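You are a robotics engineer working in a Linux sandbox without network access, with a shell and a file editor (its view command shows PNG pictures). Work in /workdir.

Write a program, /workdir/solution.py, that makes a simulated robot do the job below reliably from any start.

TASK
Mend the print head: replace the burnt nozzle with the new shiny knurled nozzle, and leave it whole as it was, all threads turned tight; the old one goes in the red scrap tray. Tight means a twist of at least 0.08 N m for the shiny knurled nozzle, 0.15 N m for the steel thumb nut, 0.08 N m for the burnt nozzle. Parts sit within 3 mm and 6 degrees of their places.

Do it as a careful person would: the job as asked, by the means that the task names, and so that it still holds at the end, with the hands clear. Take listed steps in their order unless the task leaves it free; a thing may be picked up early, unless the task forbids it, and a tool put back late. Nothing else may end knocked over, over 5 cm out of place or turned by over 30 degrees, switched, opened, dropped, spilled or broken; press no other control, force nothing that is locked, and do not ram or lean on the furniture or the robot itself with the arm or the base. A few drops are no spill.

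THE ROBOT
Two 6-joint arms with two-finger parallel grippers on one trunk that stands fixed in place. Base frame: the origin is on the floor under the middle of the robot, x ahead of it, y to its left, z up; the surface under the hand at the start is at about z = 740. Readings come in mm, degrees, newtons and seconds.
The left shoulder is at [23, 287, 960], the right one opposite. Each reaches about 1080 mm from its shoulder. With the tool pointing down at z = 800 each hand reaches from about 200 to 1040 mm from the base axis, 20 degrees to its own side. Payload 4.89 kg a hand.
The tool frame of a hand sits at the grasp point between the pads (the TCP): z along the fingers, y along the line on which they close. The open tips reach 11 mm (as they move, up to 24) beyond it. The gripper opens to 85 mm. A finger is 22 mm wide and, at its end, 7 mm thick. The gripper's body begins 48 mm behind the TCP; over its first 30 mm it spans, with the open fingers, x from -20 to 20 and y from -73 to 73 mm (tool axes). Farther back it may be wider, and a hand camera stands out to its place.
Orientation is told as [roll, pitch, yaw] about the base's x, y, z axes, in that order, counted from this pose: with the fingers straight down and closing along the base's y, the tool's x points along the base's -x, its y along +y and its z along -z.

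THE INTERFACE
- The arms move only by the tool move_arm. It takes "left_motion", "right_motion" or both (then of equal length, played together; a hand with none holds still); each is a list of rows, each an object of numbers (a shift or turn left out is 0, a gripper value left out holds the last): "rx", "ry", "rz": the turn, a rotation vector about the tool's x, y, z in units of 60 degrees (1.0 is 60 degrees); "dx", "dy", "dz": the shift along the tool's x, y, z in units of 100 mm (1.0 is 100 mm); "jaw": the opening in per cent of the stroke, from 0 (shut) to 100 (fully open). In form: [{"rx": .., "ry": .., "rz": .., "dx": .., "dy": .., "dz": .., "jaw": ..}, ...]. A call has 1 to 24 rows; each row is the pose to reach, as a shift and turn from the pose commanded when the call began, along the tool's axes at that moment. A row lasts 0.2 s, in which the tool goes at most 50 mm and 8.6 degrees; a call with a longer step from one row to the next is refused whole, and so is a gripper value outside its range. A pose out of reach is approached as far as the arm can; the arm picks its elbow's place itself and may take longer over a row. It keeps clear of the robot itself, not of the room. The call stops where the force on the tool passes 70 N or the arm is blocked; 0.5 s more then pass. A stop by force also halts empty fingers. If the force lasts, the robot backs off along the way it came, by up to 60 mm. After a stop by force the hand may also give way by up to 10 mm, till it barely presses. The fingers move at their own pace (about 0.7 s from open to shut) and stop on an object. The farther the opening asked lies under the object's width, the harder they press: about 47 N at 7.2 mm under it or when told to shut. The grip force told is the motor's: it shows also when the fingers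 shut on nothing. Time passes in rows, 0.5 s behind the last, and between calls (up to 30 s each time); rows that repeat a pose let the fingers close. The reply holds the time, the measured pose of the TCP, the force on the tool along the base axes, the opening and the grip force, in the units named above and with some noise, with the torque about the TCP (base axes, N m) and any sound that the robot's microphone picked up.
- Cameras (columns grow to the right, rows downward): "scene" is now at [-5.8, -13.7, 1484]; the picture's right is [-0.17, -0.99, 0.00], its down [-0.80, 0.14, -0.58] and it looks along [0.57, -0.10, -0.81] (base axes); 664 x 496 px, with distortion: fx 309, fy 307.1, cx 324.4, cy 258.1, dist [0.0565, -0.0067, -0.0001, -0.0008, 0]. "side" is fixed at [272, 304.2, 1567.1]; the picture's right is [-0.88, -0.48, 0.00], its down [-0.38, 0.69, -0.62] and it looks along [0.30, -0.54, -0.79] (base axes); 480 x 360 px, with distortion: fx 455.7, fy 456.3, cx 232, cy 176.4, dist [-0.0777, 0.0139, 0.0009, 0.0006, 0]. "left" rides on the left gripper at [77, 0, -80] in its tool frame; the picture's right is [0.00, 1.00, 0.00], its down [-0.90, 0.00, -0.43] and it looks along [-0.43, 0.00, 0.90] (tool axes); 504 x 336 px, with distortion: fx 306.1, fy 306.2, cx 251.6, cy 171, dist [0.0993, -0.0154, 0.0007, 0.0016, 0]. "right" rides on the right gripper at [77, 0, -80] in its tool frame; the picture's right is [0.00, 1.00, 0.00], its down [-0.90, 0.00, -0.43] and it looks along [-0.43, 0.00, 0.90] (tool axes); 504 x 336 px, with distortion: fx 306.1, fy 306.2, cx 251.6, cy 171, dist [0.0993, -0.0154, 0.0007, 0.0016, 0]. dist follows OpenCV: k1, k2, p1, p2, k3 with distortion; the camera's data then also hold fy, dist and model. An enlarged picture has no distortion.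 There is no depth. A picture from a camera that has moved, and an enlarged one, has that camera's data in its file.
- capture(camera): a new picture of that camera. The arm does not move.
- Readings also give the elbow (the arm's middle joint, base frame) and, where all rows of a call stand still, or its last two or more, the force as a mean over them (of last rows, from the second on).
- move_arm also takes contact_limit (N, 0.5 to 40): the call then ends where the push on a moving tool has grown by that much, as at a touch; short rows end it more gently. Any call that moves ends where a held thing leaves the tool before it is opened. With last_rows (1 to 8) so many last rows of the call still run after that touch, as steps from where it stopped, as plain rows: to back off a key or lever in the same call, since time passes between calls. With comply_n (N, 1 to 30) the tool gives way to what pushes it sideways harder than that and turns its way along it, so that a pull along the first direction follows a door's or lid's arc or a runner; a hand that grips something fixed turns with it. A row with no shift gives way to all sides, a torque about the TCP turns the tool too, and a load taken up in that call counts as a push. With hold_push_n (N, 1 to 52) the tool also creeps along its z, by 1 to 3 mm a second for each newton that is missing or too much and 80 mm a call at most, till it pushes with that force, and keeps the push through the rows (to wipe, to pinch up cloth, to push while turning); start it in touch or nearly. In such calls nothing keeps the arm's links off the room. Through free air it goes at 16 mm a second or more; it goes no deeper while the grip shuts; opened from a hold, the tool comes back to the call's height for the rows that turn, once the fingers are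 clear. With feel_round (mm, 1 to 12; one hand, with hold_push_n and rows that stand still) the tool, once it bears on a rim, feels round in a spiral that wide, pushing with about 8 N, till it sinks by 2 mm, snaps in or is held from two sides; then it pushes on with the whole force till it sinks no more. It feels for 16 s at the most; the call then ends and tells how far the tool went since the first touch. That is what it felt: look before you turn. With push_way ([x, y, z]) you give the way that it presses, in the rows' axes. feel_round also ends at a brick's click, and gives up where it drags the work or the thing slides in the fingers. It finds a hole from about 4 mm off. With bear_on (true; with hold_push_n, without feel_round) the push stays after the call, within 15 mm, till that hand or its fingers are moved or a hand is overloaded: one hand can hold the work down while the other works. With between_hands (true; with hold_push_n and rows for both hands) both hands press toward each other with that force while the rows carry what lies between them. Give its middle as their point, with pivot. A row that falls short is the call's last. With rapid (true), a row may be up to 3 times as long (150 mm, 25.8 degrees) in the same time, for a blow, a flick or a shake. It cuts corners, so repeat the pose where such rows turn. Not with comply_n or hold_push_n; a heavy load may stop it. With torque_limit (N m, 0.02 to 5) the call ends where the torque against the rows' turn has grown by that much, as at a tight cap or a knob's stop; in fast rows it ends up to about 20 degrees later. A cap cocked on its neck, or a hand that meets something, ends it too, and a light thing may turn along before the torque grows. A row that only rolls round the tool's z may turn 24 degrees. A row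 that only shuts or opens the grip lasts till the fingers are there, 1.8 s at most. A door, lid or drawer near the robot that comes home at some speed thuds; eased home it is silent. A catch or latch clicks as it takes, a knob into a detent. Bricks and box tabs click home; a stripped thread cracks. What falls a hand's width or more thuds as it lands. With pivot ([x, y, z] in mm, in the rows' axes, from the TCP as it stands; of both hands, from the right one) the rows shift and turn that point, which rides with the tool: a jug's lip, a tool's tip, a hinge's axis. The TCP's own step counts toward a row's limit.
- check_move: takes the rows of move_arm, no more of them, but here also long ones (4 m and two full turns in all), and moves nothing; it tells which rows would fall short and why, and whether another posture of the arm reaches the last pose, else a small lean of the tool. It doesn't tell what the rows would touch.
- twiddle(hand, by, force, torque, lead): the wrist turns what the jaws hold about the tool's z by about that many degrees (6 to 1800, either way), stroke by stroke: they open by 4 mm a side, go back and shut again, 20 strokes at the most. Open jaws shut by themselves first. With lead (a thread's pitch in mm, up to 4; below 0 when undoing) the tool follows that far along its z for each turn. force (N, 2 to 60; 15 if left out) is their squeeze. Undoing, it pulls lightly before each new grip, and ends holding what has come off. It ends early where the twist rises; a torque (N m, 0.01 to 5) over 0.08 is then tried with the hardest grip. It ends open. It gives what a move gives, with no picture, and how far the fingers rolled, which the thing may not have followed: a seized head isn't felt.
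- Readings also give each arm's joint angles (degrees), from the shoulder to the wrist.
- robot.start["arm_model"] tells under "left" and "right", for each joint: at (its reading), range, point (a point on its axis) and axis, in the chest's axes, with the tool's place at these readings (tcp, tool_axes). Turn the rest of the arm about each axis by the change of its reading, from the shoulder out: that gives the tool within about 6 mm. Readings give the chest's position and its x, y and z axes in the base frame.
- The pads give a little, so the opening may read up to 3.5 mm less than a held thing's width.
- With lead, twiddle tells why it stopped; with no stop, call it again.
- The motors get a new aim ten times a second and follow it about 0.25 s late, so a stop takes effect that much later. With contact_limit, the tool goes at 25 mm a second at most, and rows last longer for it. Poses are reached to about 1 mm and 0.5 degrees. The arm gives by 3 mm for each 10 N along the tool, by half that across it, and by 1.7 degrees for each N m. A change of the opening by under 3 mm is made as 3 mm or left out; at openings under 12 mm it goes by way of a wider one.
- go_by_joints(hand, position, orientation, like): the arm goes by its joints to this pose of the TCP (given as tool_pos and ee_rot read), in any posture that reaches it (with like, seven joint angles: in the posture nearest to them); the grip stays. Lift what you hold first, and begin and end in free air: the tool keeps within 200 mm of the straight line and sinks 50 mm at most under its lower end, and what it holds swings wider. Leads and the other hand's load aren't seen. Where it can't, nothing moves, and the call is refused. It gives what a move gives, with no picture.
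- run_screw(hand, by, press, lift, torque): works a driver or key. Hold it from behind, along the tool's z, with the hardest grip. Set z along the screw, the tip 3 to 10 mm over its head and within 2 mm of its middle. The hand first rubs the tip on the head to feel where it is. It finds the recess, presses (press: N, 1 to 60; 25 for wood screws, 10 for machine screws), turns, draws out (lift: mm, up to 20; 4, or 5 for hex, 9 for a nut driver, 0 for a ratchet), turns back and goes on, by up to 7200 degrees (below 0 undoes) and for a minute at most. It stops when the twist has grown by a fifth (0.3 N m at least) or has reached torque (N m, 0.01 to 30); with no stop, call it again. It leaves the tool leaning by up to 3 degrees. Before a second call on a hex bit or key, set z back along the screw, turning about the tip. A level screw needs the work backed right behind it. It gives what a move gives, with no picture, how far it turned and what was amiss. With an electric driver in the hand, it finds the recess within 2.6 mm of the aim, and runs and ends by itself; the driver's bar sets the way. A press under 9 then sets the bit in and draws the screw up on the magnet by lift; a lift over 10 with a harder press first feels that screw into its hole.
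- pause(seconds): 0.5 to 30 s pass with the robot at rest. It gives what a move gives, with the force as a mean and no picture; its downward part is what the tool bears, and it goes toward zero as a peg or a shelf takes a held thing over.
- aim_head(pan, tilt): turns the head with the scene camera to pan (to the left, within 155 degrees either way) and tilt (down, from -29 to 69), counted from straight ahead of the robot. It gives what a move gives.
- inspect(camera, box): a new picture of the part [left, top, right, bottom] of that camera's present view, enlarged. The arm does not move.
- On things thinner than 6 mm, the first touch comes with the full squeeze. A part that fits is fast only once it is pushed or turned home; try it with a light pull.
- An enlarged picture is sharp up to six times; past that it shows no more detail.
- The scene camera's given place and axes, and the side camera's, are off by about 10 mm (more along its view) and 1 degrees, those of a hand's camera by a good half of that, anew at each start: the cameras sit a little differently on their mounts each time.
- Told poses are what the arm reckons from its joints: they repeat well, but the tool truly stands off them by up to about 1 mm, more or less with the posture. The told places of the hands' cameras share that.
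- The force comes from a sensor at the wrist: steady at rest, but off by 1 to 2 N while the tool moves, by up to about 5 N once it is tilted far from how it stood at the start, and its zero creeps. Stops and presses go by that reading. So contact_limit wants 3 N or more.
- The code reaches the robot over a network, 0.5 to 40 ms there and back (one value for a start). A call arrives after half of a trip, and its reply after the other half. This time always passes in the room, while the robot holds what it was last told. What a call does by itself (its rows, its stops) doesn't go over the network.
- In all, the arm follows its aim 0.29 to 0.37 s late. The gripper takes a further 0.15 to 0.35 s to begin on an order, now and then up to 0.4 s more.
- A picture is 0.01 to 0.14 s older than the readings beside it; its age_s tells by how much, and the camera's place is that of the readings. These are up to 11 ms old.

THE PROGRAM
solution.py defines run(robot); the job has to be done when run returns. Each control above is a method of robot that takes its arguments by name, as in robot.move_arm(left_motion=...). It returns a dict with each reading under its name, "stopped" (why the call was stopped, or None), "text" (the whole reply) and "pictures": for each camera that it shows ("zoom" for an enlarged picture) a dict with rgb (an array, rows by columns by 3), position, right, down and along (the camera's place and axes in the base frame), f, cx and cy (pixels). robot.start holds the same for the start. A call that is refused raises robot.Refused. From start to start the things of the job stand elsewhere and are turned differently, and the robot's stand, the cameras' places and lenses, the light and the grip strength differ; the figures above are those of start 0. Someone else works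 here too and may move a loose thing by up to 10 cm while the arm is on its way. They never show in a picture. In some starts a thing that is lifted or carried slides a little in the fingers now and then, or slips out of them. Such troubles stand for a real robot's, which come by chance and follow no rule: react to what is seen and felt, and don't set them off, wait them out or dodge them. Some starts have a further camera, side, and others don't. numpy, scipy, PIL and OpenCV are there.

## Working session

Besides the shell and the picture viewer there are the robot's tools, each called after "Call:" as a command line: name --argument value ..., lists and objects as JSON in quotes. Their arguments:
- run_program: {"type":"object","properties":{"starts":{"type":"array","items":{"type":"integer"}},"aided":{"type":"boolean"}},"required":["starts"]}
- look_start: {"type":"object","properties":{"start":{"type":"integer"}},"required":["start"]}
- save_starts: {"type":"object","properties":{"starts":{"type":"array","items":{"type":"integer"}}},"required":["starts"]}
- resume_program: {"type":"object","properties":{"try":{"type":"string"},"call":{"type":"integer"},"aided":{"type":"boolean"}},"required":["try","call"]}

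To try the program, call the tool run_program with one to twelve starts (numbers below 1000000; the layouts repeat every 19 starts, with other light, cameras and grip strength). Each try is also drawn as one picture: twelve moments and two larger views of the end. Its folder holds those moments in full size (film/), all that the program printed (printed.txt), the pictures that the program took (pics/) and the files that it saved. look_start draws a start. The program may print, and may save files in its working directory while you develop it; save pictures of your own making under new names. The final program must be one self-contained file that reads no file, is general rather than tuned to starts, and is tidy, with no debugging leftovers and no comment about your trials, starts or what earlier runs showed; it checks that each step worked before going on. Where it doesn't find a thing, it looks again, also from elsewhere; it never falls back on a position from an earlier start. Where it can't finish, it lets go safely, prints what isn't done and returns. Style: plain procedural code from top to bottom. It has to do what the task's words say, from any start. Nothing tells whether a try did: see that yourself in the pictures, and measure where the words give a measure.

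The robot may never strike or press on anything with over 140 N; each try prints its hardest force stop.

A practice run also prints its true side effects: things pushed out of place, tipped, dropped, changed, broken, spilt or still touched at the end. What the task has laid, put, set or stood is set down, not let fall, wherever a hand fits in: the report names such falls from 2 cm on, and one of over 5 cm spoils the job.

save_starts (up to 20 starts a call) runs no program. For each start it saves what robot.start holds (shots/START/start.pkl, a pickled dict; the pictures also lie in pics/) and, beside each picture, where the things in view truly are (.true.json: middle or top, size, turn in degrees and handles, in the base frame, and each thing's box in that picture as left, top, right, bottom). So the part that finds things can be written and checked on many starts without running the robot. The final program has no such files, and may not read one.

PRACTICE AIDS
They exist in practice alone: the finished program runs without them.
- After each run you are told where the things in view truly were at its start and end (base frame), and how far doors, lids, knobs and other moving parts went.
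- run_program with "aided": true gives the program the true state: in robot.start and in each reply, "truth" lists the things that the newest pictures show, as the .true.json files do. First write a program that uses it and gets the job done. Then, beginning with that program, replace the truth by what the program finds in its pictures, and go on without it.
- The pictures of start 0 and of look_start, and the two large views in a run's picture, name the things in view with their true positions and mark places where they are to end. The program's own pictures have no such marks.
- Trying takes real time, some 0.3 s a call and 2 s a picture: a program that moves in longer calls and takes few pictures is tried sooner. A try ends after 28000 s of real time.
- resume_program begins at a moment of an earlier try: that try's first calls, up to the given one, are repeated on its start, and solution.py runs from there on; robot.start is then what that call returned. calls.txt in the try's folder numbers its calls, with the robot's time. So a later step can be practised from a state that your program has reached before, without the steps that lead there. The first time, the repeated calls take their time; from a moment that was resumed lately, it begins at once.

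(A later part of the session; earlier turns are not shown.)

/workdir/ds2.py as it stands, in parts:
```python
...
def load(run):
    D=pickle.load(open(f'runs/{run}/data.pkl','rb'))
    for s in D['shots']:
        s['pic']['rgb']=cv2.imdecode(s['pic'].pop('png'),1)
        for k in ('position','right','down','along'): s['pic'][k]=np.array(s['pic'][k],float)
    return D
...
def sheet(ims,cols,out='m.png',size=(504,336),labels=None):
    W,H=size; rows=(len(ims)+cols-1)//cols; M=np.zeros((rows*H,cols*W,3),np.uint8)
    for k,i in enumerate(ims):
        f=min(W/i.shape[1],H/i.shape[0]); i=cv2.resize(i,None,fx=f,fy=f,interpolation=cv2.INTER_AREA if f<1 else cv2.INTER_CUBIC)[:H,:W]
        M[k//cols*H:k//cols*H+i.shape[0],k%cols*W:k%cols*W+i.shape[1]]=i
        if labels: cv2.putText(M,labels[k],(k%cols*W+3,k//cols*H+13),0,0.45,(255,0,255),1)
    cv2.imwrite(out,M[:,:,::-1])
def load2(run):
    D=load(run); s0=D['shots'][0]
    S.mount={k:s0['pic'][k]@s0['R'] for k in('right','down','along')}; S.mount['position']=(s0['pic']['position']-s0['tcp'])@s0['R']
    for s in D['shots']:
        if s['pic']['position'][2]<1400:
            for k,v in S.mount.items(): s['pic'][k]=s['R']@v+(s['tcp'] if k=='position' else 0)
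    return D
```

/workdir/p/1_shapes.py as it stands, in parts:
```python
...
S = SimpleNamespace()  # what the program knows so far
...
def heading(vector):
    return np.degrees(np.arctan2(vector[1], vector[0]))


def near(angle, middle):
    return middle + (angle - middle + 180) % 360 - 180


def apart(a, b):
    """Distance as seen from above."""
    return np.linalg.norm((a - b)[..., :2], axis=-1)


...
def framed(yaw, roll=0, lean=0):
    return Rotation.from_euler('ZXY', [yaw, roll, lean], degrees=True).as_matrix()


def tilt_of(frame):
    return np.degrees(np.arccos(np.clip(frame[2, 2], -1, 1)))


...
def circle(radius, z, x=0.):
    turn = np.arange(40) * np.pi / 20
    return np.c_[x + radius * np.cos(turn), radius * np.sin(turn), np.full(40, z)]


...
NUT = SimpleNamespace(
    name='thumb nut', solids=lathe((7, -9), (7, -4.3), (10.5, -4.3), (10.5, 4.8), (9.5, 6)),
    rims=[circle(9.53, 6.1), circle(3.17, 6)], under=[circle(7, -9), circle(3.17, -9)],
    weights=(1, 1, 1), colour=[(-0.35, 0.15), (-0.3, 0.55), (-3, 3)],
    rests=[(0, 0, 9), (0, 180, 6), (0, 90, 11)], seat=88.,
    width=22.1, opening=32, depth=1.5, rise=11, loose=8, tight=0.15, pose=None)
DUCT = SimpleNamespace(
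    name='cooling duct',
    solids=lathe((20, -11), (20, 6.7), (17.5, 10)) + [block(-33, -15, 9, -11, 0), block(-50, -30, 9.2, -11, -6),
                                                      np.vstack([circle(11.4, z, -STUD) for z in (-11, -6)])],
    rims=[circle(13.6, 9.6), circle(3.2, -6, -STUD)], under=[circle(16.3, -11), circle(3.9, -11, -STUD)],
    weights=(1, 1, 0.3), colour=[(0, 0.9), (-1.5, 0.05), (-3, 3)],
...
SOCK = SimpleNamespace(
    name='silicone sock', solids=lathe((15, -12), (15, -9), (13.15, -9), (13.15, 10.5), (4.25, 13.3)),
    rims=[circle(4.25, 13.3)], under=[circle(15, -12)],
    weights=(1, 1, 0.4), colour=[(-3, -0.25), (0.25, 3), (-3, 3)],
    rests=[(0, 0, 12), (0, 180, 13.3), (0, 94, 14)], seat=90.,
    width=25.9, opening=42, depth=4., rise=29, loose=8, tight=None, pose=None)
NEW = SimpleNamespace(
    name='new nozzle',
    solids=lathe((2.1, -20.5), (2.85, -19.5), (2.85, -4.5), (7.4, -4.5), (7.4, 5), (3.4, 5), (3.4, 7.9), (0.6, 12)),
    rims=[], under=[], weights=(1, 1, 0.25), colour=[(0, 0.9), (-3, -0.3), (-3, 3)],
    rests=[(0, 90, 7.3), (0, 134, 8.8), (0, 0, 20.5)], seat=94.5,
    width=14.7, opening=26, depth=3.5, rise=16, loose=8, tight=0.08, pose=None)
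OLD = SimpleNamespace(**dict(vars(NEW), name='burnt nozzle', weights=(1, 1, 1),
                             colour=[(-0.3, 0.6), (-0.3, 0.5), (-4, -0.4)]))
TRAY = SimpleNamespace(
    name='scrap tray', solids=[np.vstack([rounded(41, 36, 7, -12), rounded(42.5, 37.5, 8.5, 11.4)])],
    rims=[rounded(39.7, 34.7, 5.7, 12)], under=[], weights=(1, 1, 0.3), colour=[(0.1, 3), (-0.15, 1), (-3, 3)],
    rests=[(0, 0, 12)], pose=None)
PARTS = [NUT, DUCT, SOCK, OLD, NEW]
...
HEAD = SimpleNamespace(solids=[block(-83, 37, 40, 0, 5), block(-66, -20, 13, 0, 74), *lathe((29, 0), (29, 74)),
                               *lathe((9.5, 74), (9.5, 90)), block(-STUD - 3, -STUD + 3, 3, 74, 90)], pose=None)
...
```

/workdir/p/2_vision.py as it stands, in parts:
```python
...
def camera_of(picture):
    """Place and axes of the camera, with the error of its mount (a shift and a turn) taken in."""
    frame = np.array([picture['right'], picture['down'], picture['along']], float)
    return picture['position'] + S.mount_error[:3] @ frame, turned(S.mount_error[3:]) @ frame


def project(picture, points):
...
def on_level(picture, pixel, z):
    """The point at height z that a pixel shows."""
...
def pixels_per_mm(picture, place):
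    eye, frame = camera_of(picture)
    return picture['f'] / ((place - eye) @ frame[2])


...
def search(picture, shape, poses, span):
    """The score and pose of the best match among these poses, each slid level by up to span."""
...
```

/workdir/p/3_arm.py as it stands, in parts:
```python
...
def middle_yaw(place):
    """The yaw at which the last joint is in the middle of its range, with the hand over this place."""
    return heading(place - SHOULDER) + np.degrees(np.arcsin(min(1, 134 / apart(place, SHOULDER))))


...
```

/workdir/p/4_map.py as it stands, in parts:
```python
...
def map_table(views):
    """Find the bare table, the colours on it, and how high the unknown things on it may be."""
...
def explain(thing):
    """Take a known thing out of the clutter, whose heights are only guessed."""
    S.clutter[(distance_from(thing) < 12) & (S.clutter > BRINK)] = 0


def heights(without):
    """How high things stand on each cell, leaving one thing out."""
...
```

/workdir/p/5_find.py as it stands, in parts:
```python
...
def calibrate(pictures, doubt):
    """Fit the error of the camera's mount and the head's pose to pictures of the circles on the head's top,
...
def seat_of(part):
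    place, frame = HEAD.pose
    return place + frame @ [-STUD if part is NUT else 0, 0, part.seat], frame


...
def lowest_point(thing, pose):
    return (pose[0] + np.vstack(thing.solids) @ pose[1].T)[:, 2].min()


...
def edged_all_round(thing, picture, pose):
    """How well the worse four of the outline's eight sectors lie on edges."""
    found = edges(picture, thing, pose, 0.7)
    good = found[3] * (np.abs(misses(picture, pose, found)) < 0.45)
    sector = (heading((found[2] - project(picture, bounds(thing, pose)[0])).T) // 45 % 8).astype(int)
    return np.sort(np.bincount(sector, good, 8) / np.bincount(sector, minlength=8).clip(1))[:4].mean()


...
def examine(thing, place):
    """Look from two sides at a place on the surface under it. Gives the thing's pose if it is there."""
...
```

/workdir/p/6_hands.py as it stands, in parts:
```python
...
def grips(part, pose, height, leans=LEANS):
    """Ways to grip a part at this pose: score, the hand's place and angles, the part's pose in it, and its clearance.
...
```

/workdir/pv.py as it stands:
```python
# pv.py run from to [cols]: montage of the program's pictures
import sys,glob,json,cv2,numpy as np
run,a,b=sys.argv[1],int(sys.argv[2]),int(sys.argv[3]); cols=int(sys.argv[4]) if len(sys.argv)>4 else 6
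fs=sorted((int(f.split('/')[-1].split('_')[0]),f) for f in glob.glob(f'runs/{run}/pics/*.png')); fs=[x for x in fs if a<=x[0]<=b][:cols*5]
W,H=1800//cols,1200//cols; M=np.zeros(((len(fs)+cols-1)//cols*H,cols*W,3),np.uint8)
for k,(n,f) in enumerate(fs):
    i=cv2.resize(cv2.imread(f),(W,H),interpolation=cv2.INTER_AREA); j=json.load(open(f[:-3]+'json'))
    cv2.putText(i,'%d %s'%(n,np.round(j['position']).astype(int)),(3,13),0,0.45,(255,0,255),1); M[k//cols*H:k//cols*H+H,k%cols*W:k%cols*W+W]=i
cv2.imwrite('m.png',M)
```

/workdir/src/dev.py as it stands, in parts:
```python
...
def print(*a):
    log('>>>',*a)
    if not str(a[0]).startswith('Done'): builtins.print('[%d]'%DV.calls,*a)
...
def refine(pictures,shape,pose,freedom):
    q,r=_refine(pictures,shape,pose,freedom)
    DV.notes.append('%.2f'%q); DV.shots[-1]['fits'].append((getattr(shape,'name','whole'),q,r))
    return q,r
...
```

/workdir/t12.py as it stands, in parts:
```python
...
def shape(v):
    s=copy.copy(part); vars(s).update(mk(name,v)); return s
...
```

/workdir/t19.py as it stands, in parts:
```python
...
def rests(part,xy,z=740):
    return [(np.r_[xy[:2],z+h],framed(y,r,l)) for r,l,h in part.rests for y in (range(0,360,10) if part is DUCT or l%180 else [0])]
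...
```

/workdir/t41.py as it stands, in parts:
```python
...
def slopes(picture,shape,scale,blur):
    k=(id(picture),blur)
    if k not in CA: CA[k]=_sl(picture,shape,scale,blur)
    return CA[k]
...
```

```bash
cd /workdir && cat > ds3.py <<'E'
exec(open('ds2.py').read())
import json,os
warnings.simplefilter('ignore')
def P(pose): return None if pose is None else '%s tilt %.1f az %.0f yaw %.1f'%(pose[0]-(HEAD.pose[0] if HEAD.pose else 0),tilt_of(pose[1]),heading(pose[1][:,2]),heading(pose[1][:,0]))
def pic(run,n):
    f=[f for f in glob.glob(f'runs/{run}/pics/{n:03d}_*.json')][0][:-5]
    j=json.load(open(f+'.json')); p={k:(np.array(v,float) if isinstance(v,list) else v) for k,v in j.items()}; p['rgb']=cv2.imread(f+'.png')[:,:,::-1].copy(); return p
def listing(run): return sorted((int(os.path.basename(f).split('_')[0]),f.split('_')[-1][:-4]) for f in glob.glob(f'runs/{run}/pics/*.png'))
def surveys(run):
    l=[n for n,k in listing(run) if k=='left' and n>20]; return [l[i:i+4] for i in range(0,len(l)-3,4)]
def do_survey(run,ns):
    views=[]
    for n in ns:
        p=pic(run,n); fr=np.array([p['right'],p['down'],p['along']])
        tips=p['position']+np.array([0,-0.9*(13-77)-0.43*90.5,-0.43*(13-77)+0.9*90.5])@fr
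        views.append((p,project(p,tips)[1]))
    views.sort(key=lambda v:near(heading(-v[0]['right'])-90-middle_yaw(HEAD.pose[0]),0))
    map_table(views); return views
def setup(run,xy):
    for t in PARTS+[TRAY]: t.pose=None
    S.mount_error=np.zeros(6); S.table=740.; S.first_bare=None; S.tried=[]; S.held=None; S.failures=0
    HEAD.pose=np.r_[xy,740.],framed(90)
    z=[n for n,k in listing(run) if k=='zoom']; ps=[pic(run,n) for n in z[1:9]]
    calibrate(ps[:4],40); calibrate(ps,14)
    for p in (NUT,DUCT,SOCK,OLD): p.pose=seat_of(p)
    do_survey(run,surveys(run)[0])
def mapim():
    col=np.nanmedian(S.colours,0); g=np.exp(col[...,2]); im=np.nan_to_num(np.dstack([g*np.exp(col[...,0]),g,g*np.exp(col[...,1])])-12).clip(0,255).astype(np.uint8); return im
def turn(im): return np.ascontiguousarray(im.transpose(1,0,2)[::-1,::-1])
def hm(h): return cv2.applyColorMap((np.sqrt(h.clip(0,270))*15).astype(np.uint8),cv2.COLORMAP_JET)[:,:,::-1]
E
cat > t56.py <<'E'
exec(open('ds3.py').read())
run='049_start303'; setup(run,(465,13)); print(S.mount_error,HEAD.pose[0],surveys(run))
ims=[turn(mapim()),turn(hm(heights(NEW)))]
TRAY.pose=refine([pic(run,152),pic(run,155)],TRAY,(np.array([345,80,752.]),framed(90)),[2,2,2,3,3,6])[1]; explain(TRAY)
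for p in (NUT,DUCT,SOCK,OLD): p.pose=None
def fitnoz(a,b,xy):
    A,B=pic(run,a),pic(run,b); pose=search(B,NEW,[(np.r_[xy,747.3],framed(y,0,90)) for y in range(0,360,6)],24)[1]; return refine([A,B],NEW,pose,[2,2,2,3,3,6])[1]
NEW.pose=fitnoz(190,193,(411,123)); explain(NEW); print(P(NEW.pose),P(TRAY.pose))
def show():
    for g in sorted(grips(NEW,NEW.pose,heights(NEW)),key=lambda g:-g[0])[:3]: print('   ',round(g[0],1),np.array(g[2]),round(g[4],1))
show(); do_survey(run,surveys(run)[1]); show(); ims+=[turn(mapim()),turn(hm(heights(NEW)))]
NEW.pose=fitnoz(213,216,(411,100)); explain(NEW); print(P(NEW.pose)); show()
for n in (184,187,190,193,213,216,222,230,232,248,250):
    p=pic(run,n); sc,pose=search(p,TRAY,[(np.array([355,90,752.]),framed(y)) for y in range(50,110,2)],25); print(n,round(sc,2),pose[0],round(heading(pose[1][:,0])))
sheet(ims,4,size=(400,400))
E
timeout 500 python3 t56.py
```

```text
[ 0.24  1.45 11.65  0.09  0.39  0.69] [465.32  14.17 740.  ] [[52, 54, 57, 59], [195, 197, 199, 201]]Traceback (most recent call last):
  File "/workdir/t56.py", line 4, in <module>
    TRAY.pose=refine([pic(run,152),pic(run,155)],TRAY,(np.array([345,80,752.]),framed(90)),[2,2,2,3,3,6])[1]; explain(TRAY)
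                                   ~~~^^^^^^^^^
  File "<string>", line 6, in pic
IndexError: list index out of range
```

View /workdir/m.png

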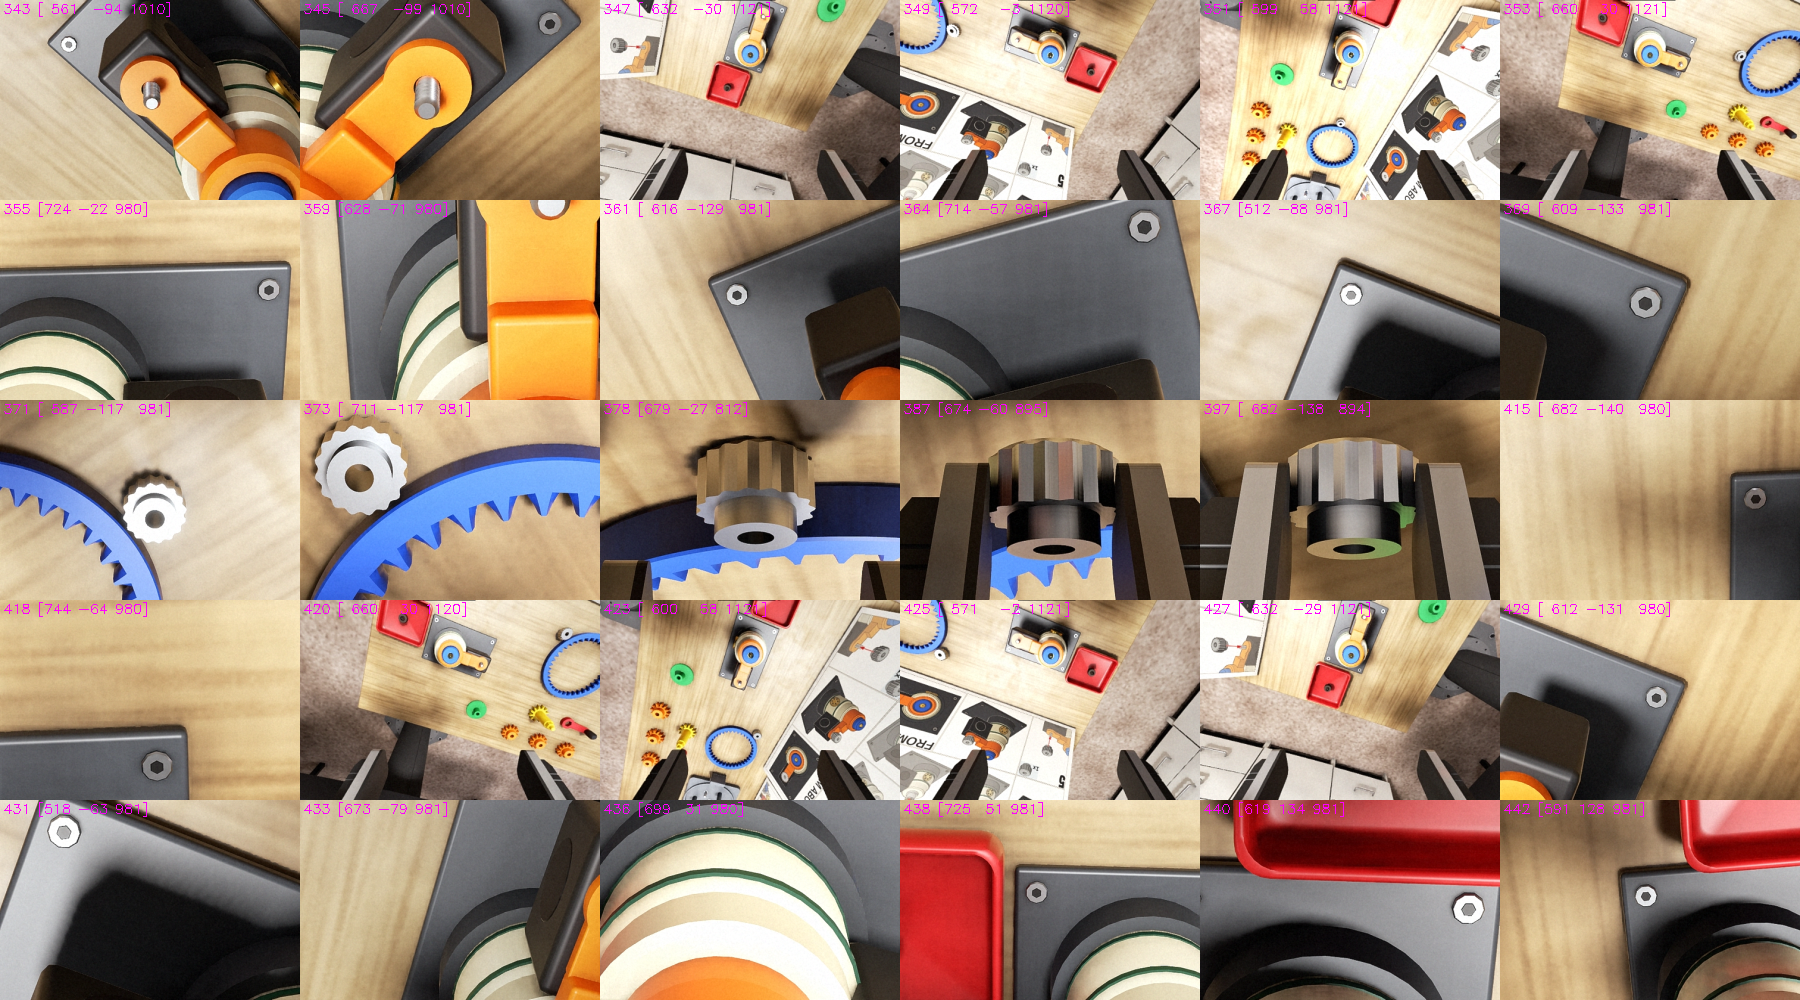

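```bash
cd /workdir && ls runs/049_start303/pics/*.png | sed 's/.*\///; s/_.*//' | tr '\n' ' '; sed -i 's/pic(run,155)/pic(run,156)/; s/(184,187,/(184,/' t56.py; timeout 500 python3 t56.py
```

```text
000 000 000 000 001 003 005 006 009 011 014 016 021 027 034 040 052 054 057 059 062 066 082 098 101 110 123 126 147 150 152 156 170 171 184 188 190 193 195 197 199 201 213 216 222 230 232 237 248 250 256 265 267 273 281 283 290 298 300 305 313 316 321 329 331 336 [ 0.24  1.45 11.65  0.09  0.39  0.69] [465.32  14.17 740.  ] [[52, 54, 57, 59], [195, 197, 199, 201]]
[-55.54 106.52   9.43] tilt 87.7 az -115 yaw -117.4 [-119.74   66.81   12.38] tilt 1.0 az 1 yaw 90.2
    -17.6 [ 80.13   0.   -35.  ] -1.0
    -22.4 [-99.87   0.    35.  ] -1.4
    -31.4 [-84.87   0.    20.  ] -2.0
    6.1 [35.13  0.    0.  ] 7.2
    5.2 [-129.87    0.      0.  ] 11.2
    4.7 [50.13  0.    0.  ] 2.2
[-65.93  85.77   7.73] tilt 89.7 az -147 yaw -86.7
    0.2 [32.55  0.   35.  ] 2.9
    -0.4 [-147.45    0.    -35.  ] 2.9
    -1.6 [-162.45    0.      0.  ] 3.5
184 0.43 [345.25  81.23 752.  ] 90
190 0.14 [344.04  79.59 752.  ] 90
193 0.12 [348.08  81.72 752.  ] 92
213 0.14 [346.91  82.54 752.  ] 90
216 0.19 [344.98  79.32 752.  ] 90
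222 0.05 [347.47  79.59 752.  ] 90
230 0.24 [360.95  91.57 752.  ] 80
232 0.23 [360.06  88.96 752.  ] 82
248 0.25 [355.8   99.17 752.  ] 68
250 0.19 [357.61 100.84 752.  ] 68
```

View /workdir/m.png

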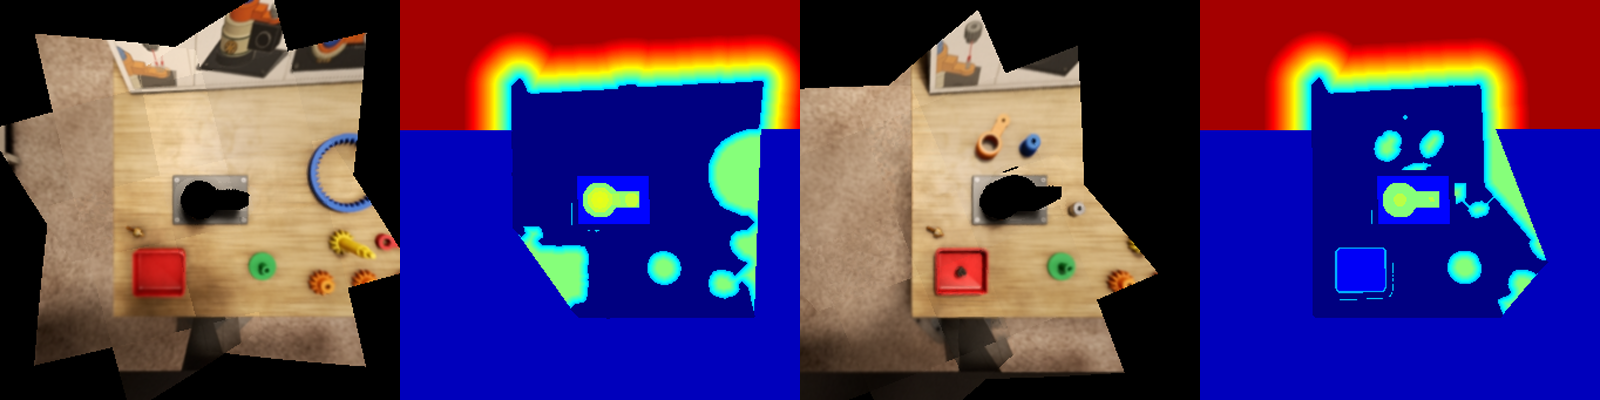

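```bash
cd /workdir && python3 pv.py 049_start306 452 483 6; cp m.png m_a.png; python3 pv.py 049_start307 1150 1280 6; cp m.png m_b.png; python3 -c "
import cv2,numpy as np
a=cv2.imread('m_a.png');b=cv2.imread('m_b.png'); m=np.vstack([a,b]); cv2.imwrite('m.png',cv2.resize(m,None,fx=0.7,fy=0.7,interpolation=cv2.INTER_AREA))"
```

```text
(no output)
```

View /workdir/m.png

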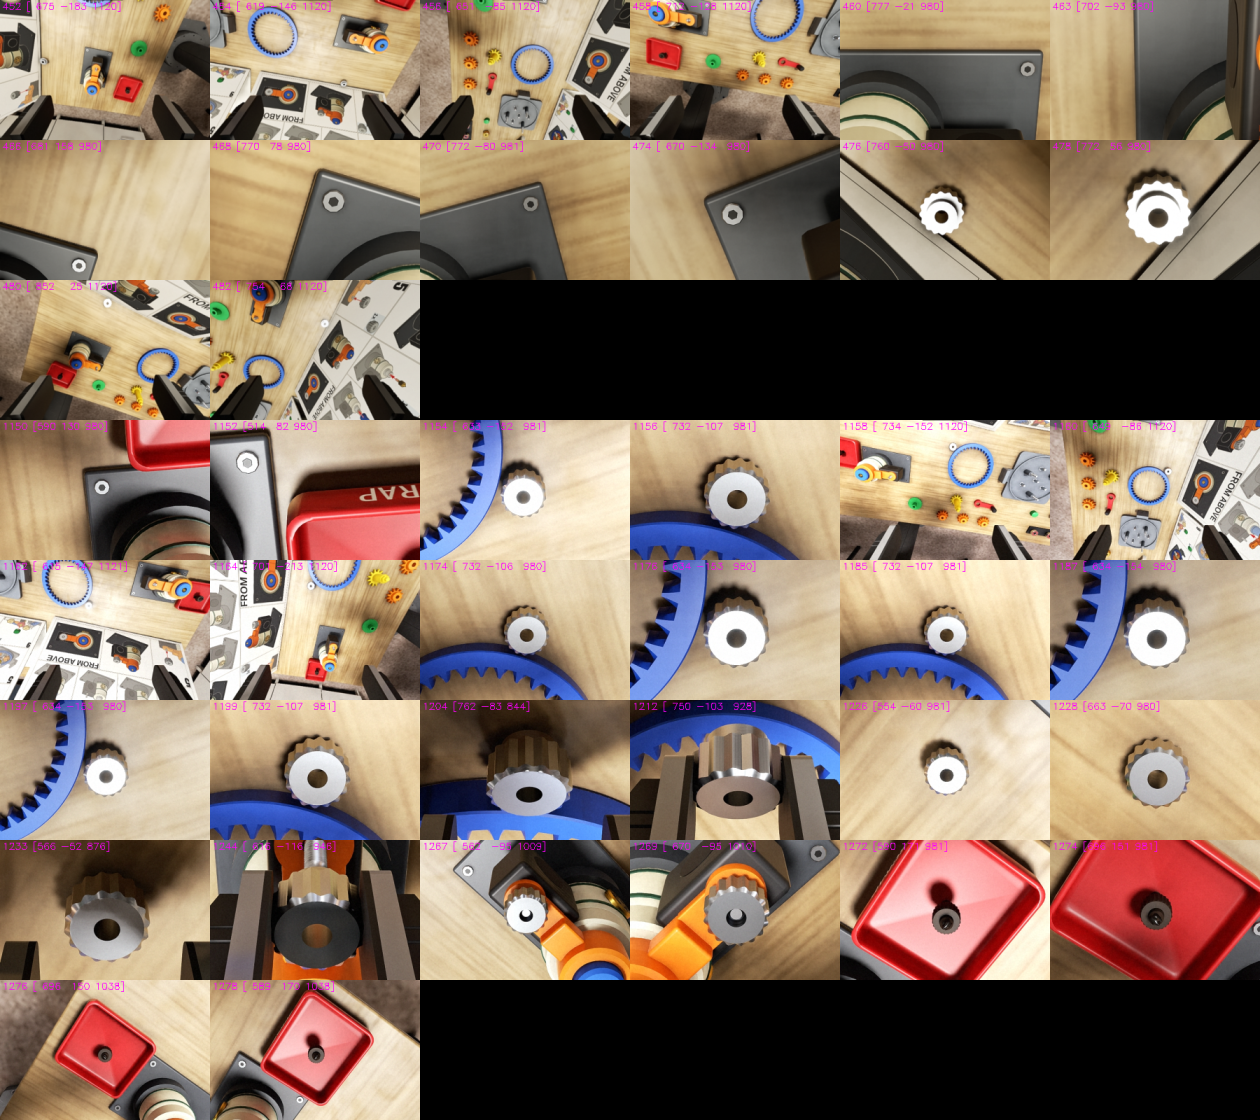

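```bash
cd /workdir && cat > t57.py <<'E'
exec(open('ds3.py').read())
from multiprocessing import Pool
def mid(p,z): h,w=p['rgb'].shape[:2]; return on_level(p,(w/2,h/2),z)
cases=[]
for run,xy,L in (('049_start306',(665,13),[(345,348,180,0),(363,366,180,0),(476,478,180,0),(528,530,180,81),(549,551,180,81),(568,570,180,81),(578,580,180,81),(588,591,180,81),(622,624,50,0),(636,638,50,0),(670,672,90,85),(402,404,None,0),(406,410,None,0),(426,428,None,80)]),
    ('049_start307',(615,13),[(371,373,180,0),(1154,1156,0,0),(1174,1176,0,0),(1197,1199,0,0),(1226,1228,0,0),(1267,1269,0,79),(343,345,None,80),(361,364,None,0),(367,369,None,0)])):
    setup(run,xy)
    for a,b,t,z in L:
        A,B=pic(run,a),pic(run,b); cases.append(dict(name=f'{run[-3:]}.{a}',A=A,B=B,place=np.r_[mid(A,750+z)[:2],740+z],t=t,err=S.mount_error.copy(),head=HEAD.pose,tone=S.table_tone))
for run in ['024_start24','024_start27','025_start35']+[r[5:] for r in sorted(glob.glob('runs/04[1248]_start*'))][::2]:
    D=load2(run); sh=D['shots']
    for i,s in enumerate(sh[:-1]):
        if s['tag'].endswith('examine:thumb nut') and sh[i+1]['tag']==s['tag'] and sh[i+1]['fits'] and not s['fits'] and 'steel thumb nut' in sh[i+1]['truth']:
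            t=sh[i+1]['truth']['steel thumb nut']; c=np.array(t['centre'],float); z=s['head'][0][2]+(0 if c[2]<790 else 79)
            m=mid(s['pic'],z+10)
            cases.append(dict(name=f'{run[:3]}.{run[9:]}.{s["call"]}',A=s['pic'],B=sh[i+1]['pic'],place=np.r_[m[:2],z],t=t['tilt'] if apart(m,c)<25 else None,c=c,err=s['err'],head=s['head'],tone=D['maps'][0]['tone']))
pickle.dump(cases,open('nut57.pkl','wb')); print(len(cases),[c['t'] for c in cases])
E
timeout 550 python3 t57.py
cat > t58.py <<'E'
exec(open('ds3.py').read())
from multiprocessing import Pool
cases=pickle.load(open('nut57.pkl','rb'))
if len(NUT.rests)==3: NUT.rests.append((0,50,11.1))
_refine=refine; F=[]
def refine(*a): r=_refine(*a); F.append(r); return r
def rough(picture,pose):
    if (camera_of(picture)[0]-pose[0])@pose[1][:,2]<0: return 0
    pts=np.vstack([circle(r,6) for r in (4.7,5.6,6.5,7.4,8.3)]); sc=pixels_per_mm(picture,pose[0])
    g=np.linalg.norm(slopes(picture,NUT,sc,0.3),axis=2)
    st=ndimage.map_coordinates(g,project(picture,pose[0]+pts@pose[1].T).T[::-1],order=1)
    return np.mean(st>0.15)
def job(c):
    global travel,close_up
    S.mount_error=c['err']; HEAD.pose=c['head']; S.table=HEAD.pose[0][2]; S.table_tone=c['tone']; S.angles=np.zeros(3); S.held=None
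    it=iter((c['A'],c['B'])); travel=lambda *a,**k:None; close_up=lambda *a:next(it); F.clear()
    r=examine(NUT,c['place']); ok=(r is None)==(c['t'] is None) and (r is None or abs(tilt_of(r[1])-c['t'])<15)
    return ok,c['t'],'%s true %s -> %s | '%(c['name'],c['t'],None if r is None else round(tilt_of(r[1])))+'; '.join('t%.0f q%.2f r%.2f e%.2f z%.0f'%(tilt_of(p[1]),q,np.mean([rough(x,p) for x in (c['A'],c['B'])]),np.mean([edged_all_round(NUT,x,p) for x in (c['A'],c['B'])]),lowest_point(NUT,p)-S.table) for q,p in F)
with Pool(2) as p: R=p.map(job,cases)
k=0
for ok,t,s in R:
    if not ok or t is None or t>10 or (k:=k+1)<14: print('  ' if ok else 'XX',s)
print(sum(r[0] for r in R),len(R))
E
time timeout 500 python3 t58.py
```

```text
97 [180, 180, 180, 180, 180, 180, 180, 180, 50, 50, 90, None, None, None, 180, 0, 0, 0, 0, 0, None, None, None, 0, 0, 0, None, 180, 0, 0, 0, 0, None, 90, 0, 0, None, 180, 0, 0, 0, 0, 0, 0, 0, 0, 0, 0, 0, 0, 0, 0, 0, 0, 0, 0, 0, 0, 0, 0, 0, 0, 0, 0, 0, 0, 0, 0, 0, 0, 0, 0, 0, 0, 0, 0, 0, 0, 0, 0, 0, 0, 0, 0, 0, 0, 0, 0, 0, 0, 0, 0, 0, 0, 0, 0, 0]
XX 306.345 true 180 -> 13 | t13 q0.31 r0.17 e0.21 z-3; t173 q0.26 r0.00 e0.15 z11; t97 q0.20 r0.31 e0.10 z7; t43 q0.25 r0.14 e0.11 z1
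   306.363 true 180 -> 178 | t9 q0.30 r0.15 e0.24 z-3; t178 q0.34 r0.00 e0.26 z-1; t97 q0.25 r0.31 e0.09 z-8; t42 q0.25 r0.40 e0.14 z-5
XX 306.476 true 180 -> 9 | t9 q0.35 r0.14 e0.27 z-1; t178 q0.34 r0.00 e0.27 z-0; t93 q0.25 r0.00 e0.09 z-8; t48 q0.24 r0.26 e0.13 z8
XX 306.528 true 180 -> 11 | t11 q0.38 r0.19 e0.29 z76; t177 q0.38 r0.00 e0.26 z78; t98 q0.36 r0.50 e0.13 z63; t48 q0.37 r0.61 e0.09 z69
   306.549 true 180 -> 178 | t10 q0.38 r0.18 e0.27 z76; t178 q0.39 r0.00 e0.23 z78; t92 q0.26 r0.34 e0.12 z66; t53 q0.35 r0.53 e0.21 z75
XX 306.568 true 180 -> 7 | t7 q0.32 r0.32 e0.22 z76; t178 q0.41 r0.00 e0.15 z72; t93 q0.29 r0.00 e0.10 z71; t50 q0.33 r0.47 e0.11 z72
   306.578 true 180 -> 178 | t5 q0.32 r0.31 e0.23 z77; t178 q0.40 r0.00 e0.26 z79; t97 q0.27 r0.00 e0.11 z64; t52 q0.34 r0.52 e0.08 z70
   306.588 true 180 -> 178 | t9 q0.34 r0.21 e0.27 z76; t178 q0.42 r0.00 e0.27 z78; t90 q0.27 r0.00 e0.11 z62; t46 q0.33 r0.58 e0.10 z72
   306.622 true 50 -> 51 | t9 q0.34 r0.41 e0.23 z1; t172 q0.25 r0.00 e0.13 z-5; t88 q0.27 r0.00 e0.13 z-9; t51 q0.48 r0.00 e0.41 z1
   306.636 true 50 -> 51 | t4 q0.34 r0.42 e0.25 z2; t174 q0.29 r0.00 e0.15 z-7; t90 q0.29 r0.00 e0.15 z-11; t51 q0.49 r0.01 e0.36 z1
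XX 306.670 true 90 -> 176 | t15 q0.41 r0.42 e0.24 z66; t176 q0.43 r0.00 e0.23 z72; t45 q0.42 r0.36 e0.15 z69
   306.402 true None -> None | t89 q0.34 r0.54 e0.11 z11
   306.406 true None -> None | t93 q0.35 r1.00 e0.03 z-5; t41 q0.22 r0.23 e0.04 z-7
   306.426 true None -> None | 
   307.371 true 180 -> 179 | t9 q0.33 r0.14 e0.25 z-2; t179 q0.38 r0.00 e0.26 z1; t91 q0.27 r0.00 e0.07 z-6; t47 q0.26 r0.36 e0.15 z-1
   307.1154 true 0 -> 4 | t4 q0.57 r0.00 e0.47 z0; t171 q0.27 r0.00 e0.12 z-5; t44 q0.39 r0.15 e0.20 z7
   307.1174 true 0 -> 4 | t4 q0.59 r0.00 e0.48 z0; t175 q0.39 r0.00 e0.30 z3; t94 q0.29 r0.00 e0.16 z-9; t45 q0.38 r0.13 e0.20 z7
   307.1197 true 0 -> 4 | t4 q0.56 r0.00 e0.47 z0; t176 q0.31 r0.00 e0.16 z-5; t44 q0.39 r0.14 e0.19 z6
   307.1226 true 0 -> 4 | t4 q0.51 r0.00 e0.42 z-0; t169 q0.30 r0.00 e0.11 z-7; t93 q0.25 r0.85 e0.07 z-10; t45 q0.36 r0.14 e0.20 z6
   307.1267 true 0 -> 2 | t2 q0.50 r0.00 e0.39 z79; t176 q0.40 r0.00 e0.15 z70; t84 q0.34 r0.38 e0.14 z58; t36 q0.40 r0.53 e0.21 z65
   307.343 true None -> None | t19 q0.43 r0.30 e0.26 z65
   307.361 true None -> None | t90 q0.33 r0.50 e0.06 z-23
   307.367 true None -> None | t90 q0.33 r0.86 e0.12 z-7; t49 q0.27 r0.34 e0.11 z-8
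   024.24.65 true 0 -> 4 | t4 q0.57 r0.00 e0.47 z-0; t176 q0.32 r0.00 e0.16 z-5; t90 q0.16 r0.22 e0.05 z15; t50 q0.32 r0.46 e0.14 z-9
   024.24.303 true 0 -> 4 | t4 q0.56 r0.00 e0.44 z-0; t176 q0.30 r0.00 e0.17 z-5; t98 q0.20 r0.00 e0.12 z-22; t50 q0.33 r0.45 e0.13 z-9
   024.24.326 true 0 -> 5 | t5 q0.57 r0.00 e0.44 z-0; t176 q0.37 r0.00 e0.28 z4; t84 q0.28 r0.00 e0.14 z-6; t44 q0.39 r0.17 e0.18 z7
   024.24.343 true None -> None | t13 q0.22 r0.73 e0.05 z-27; t178 q0.19 r0.00 e0.08 z-22; t91 q0.13 r0.00 e0.08 z-11; t50 q0.20 r0.57 e0.05 z-0
   024.24.355 true 180 -> 179 | t11 q0.32 r0.13 e0.25 z-3; t179 q0.36 r0.00 e0.25 z0; t84 q0.15 r0.10 e0.06 z17; t48 q0.25 r0.58 e0.13 z-9
   024.24.383 true 0 -> 2 | t2 q0.57 r0.00 e0.50 z0; t179 q0.29 r0.00 e0.07 z-1; t92 q0.21 r0.35 e0.11 z-9; t45 q0.33 r0.15 e0.19 z6
   024.24.419 true 0 -> 3 | t3 q0.55 r0.00 e0.42 z79; t179 q0.37 r0.00 e0.12 z74; t85 q0.27 r0.20 e0.10 z72; t51 q0.38 r0.10 e0.23 z76
   024.27.66 true 0 -> 3 | t3 q0.53 r0.00 e0.41 z-1; t177 q0.39 r0.00 e0.30 z1; t90 q0.28 r0.00 e0.15 z-2; t43 q0.33 r0.33 e0.26 z-3
   024.27.262 true 0 -> 3 | t3 q0.52 r0.00 e0.38 z-1; t177 q0.38 r0.00 e0.28 z1; t91 q0.28 r0.00 e0.17 z-3; t46 q0.37 r0.36 e0.24 z-3
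XX 024.27.290 true None -> 178 | t13 q0.29 r0.14 e0.21 z-3; t178 q0.37 r0.00 e0.30 z-0; t88 q0.21 r0.29 e0.08 z-6; t43 q0.26 r0.28 e0.19 z-5
   024.27.320 true 90 -> 90 | t8 q0.25 r0.72 e0.15 z-4; t177 q0.24 r0.00 e0.14 z-1; t90 q0.49 r0.50 e0.35 z0; t47 q0.28 r0.68 e0.19 z-1
   024.27.348 true 0 -> 2 | t2 q0.42 r0.00 e0.32 z-1; t177 q0.36 r0.00 e0.27 z1; t84 q0.23 r0.12 e0.14 z-7; t40 q0.30 r0.39 e0.13 z-5
   025.35.63 true None -> None | t95 q0.26 r0.50 e0.01 z4; t49 q0.12 r0.16 e0.02 z-6
   025.35.76 true 180 -> 178 | t11 q0.31 r0.14 e0.26 z-2; t178 q0.34 r0.00 e0.30 z1; t89 q0.21 r0.00 e0.11 z-1; t44 q0.26 r0.33 e0.20 z-5
91 97
real	1m57.375s
user	3m42.552s
sys	0m0.393s
```

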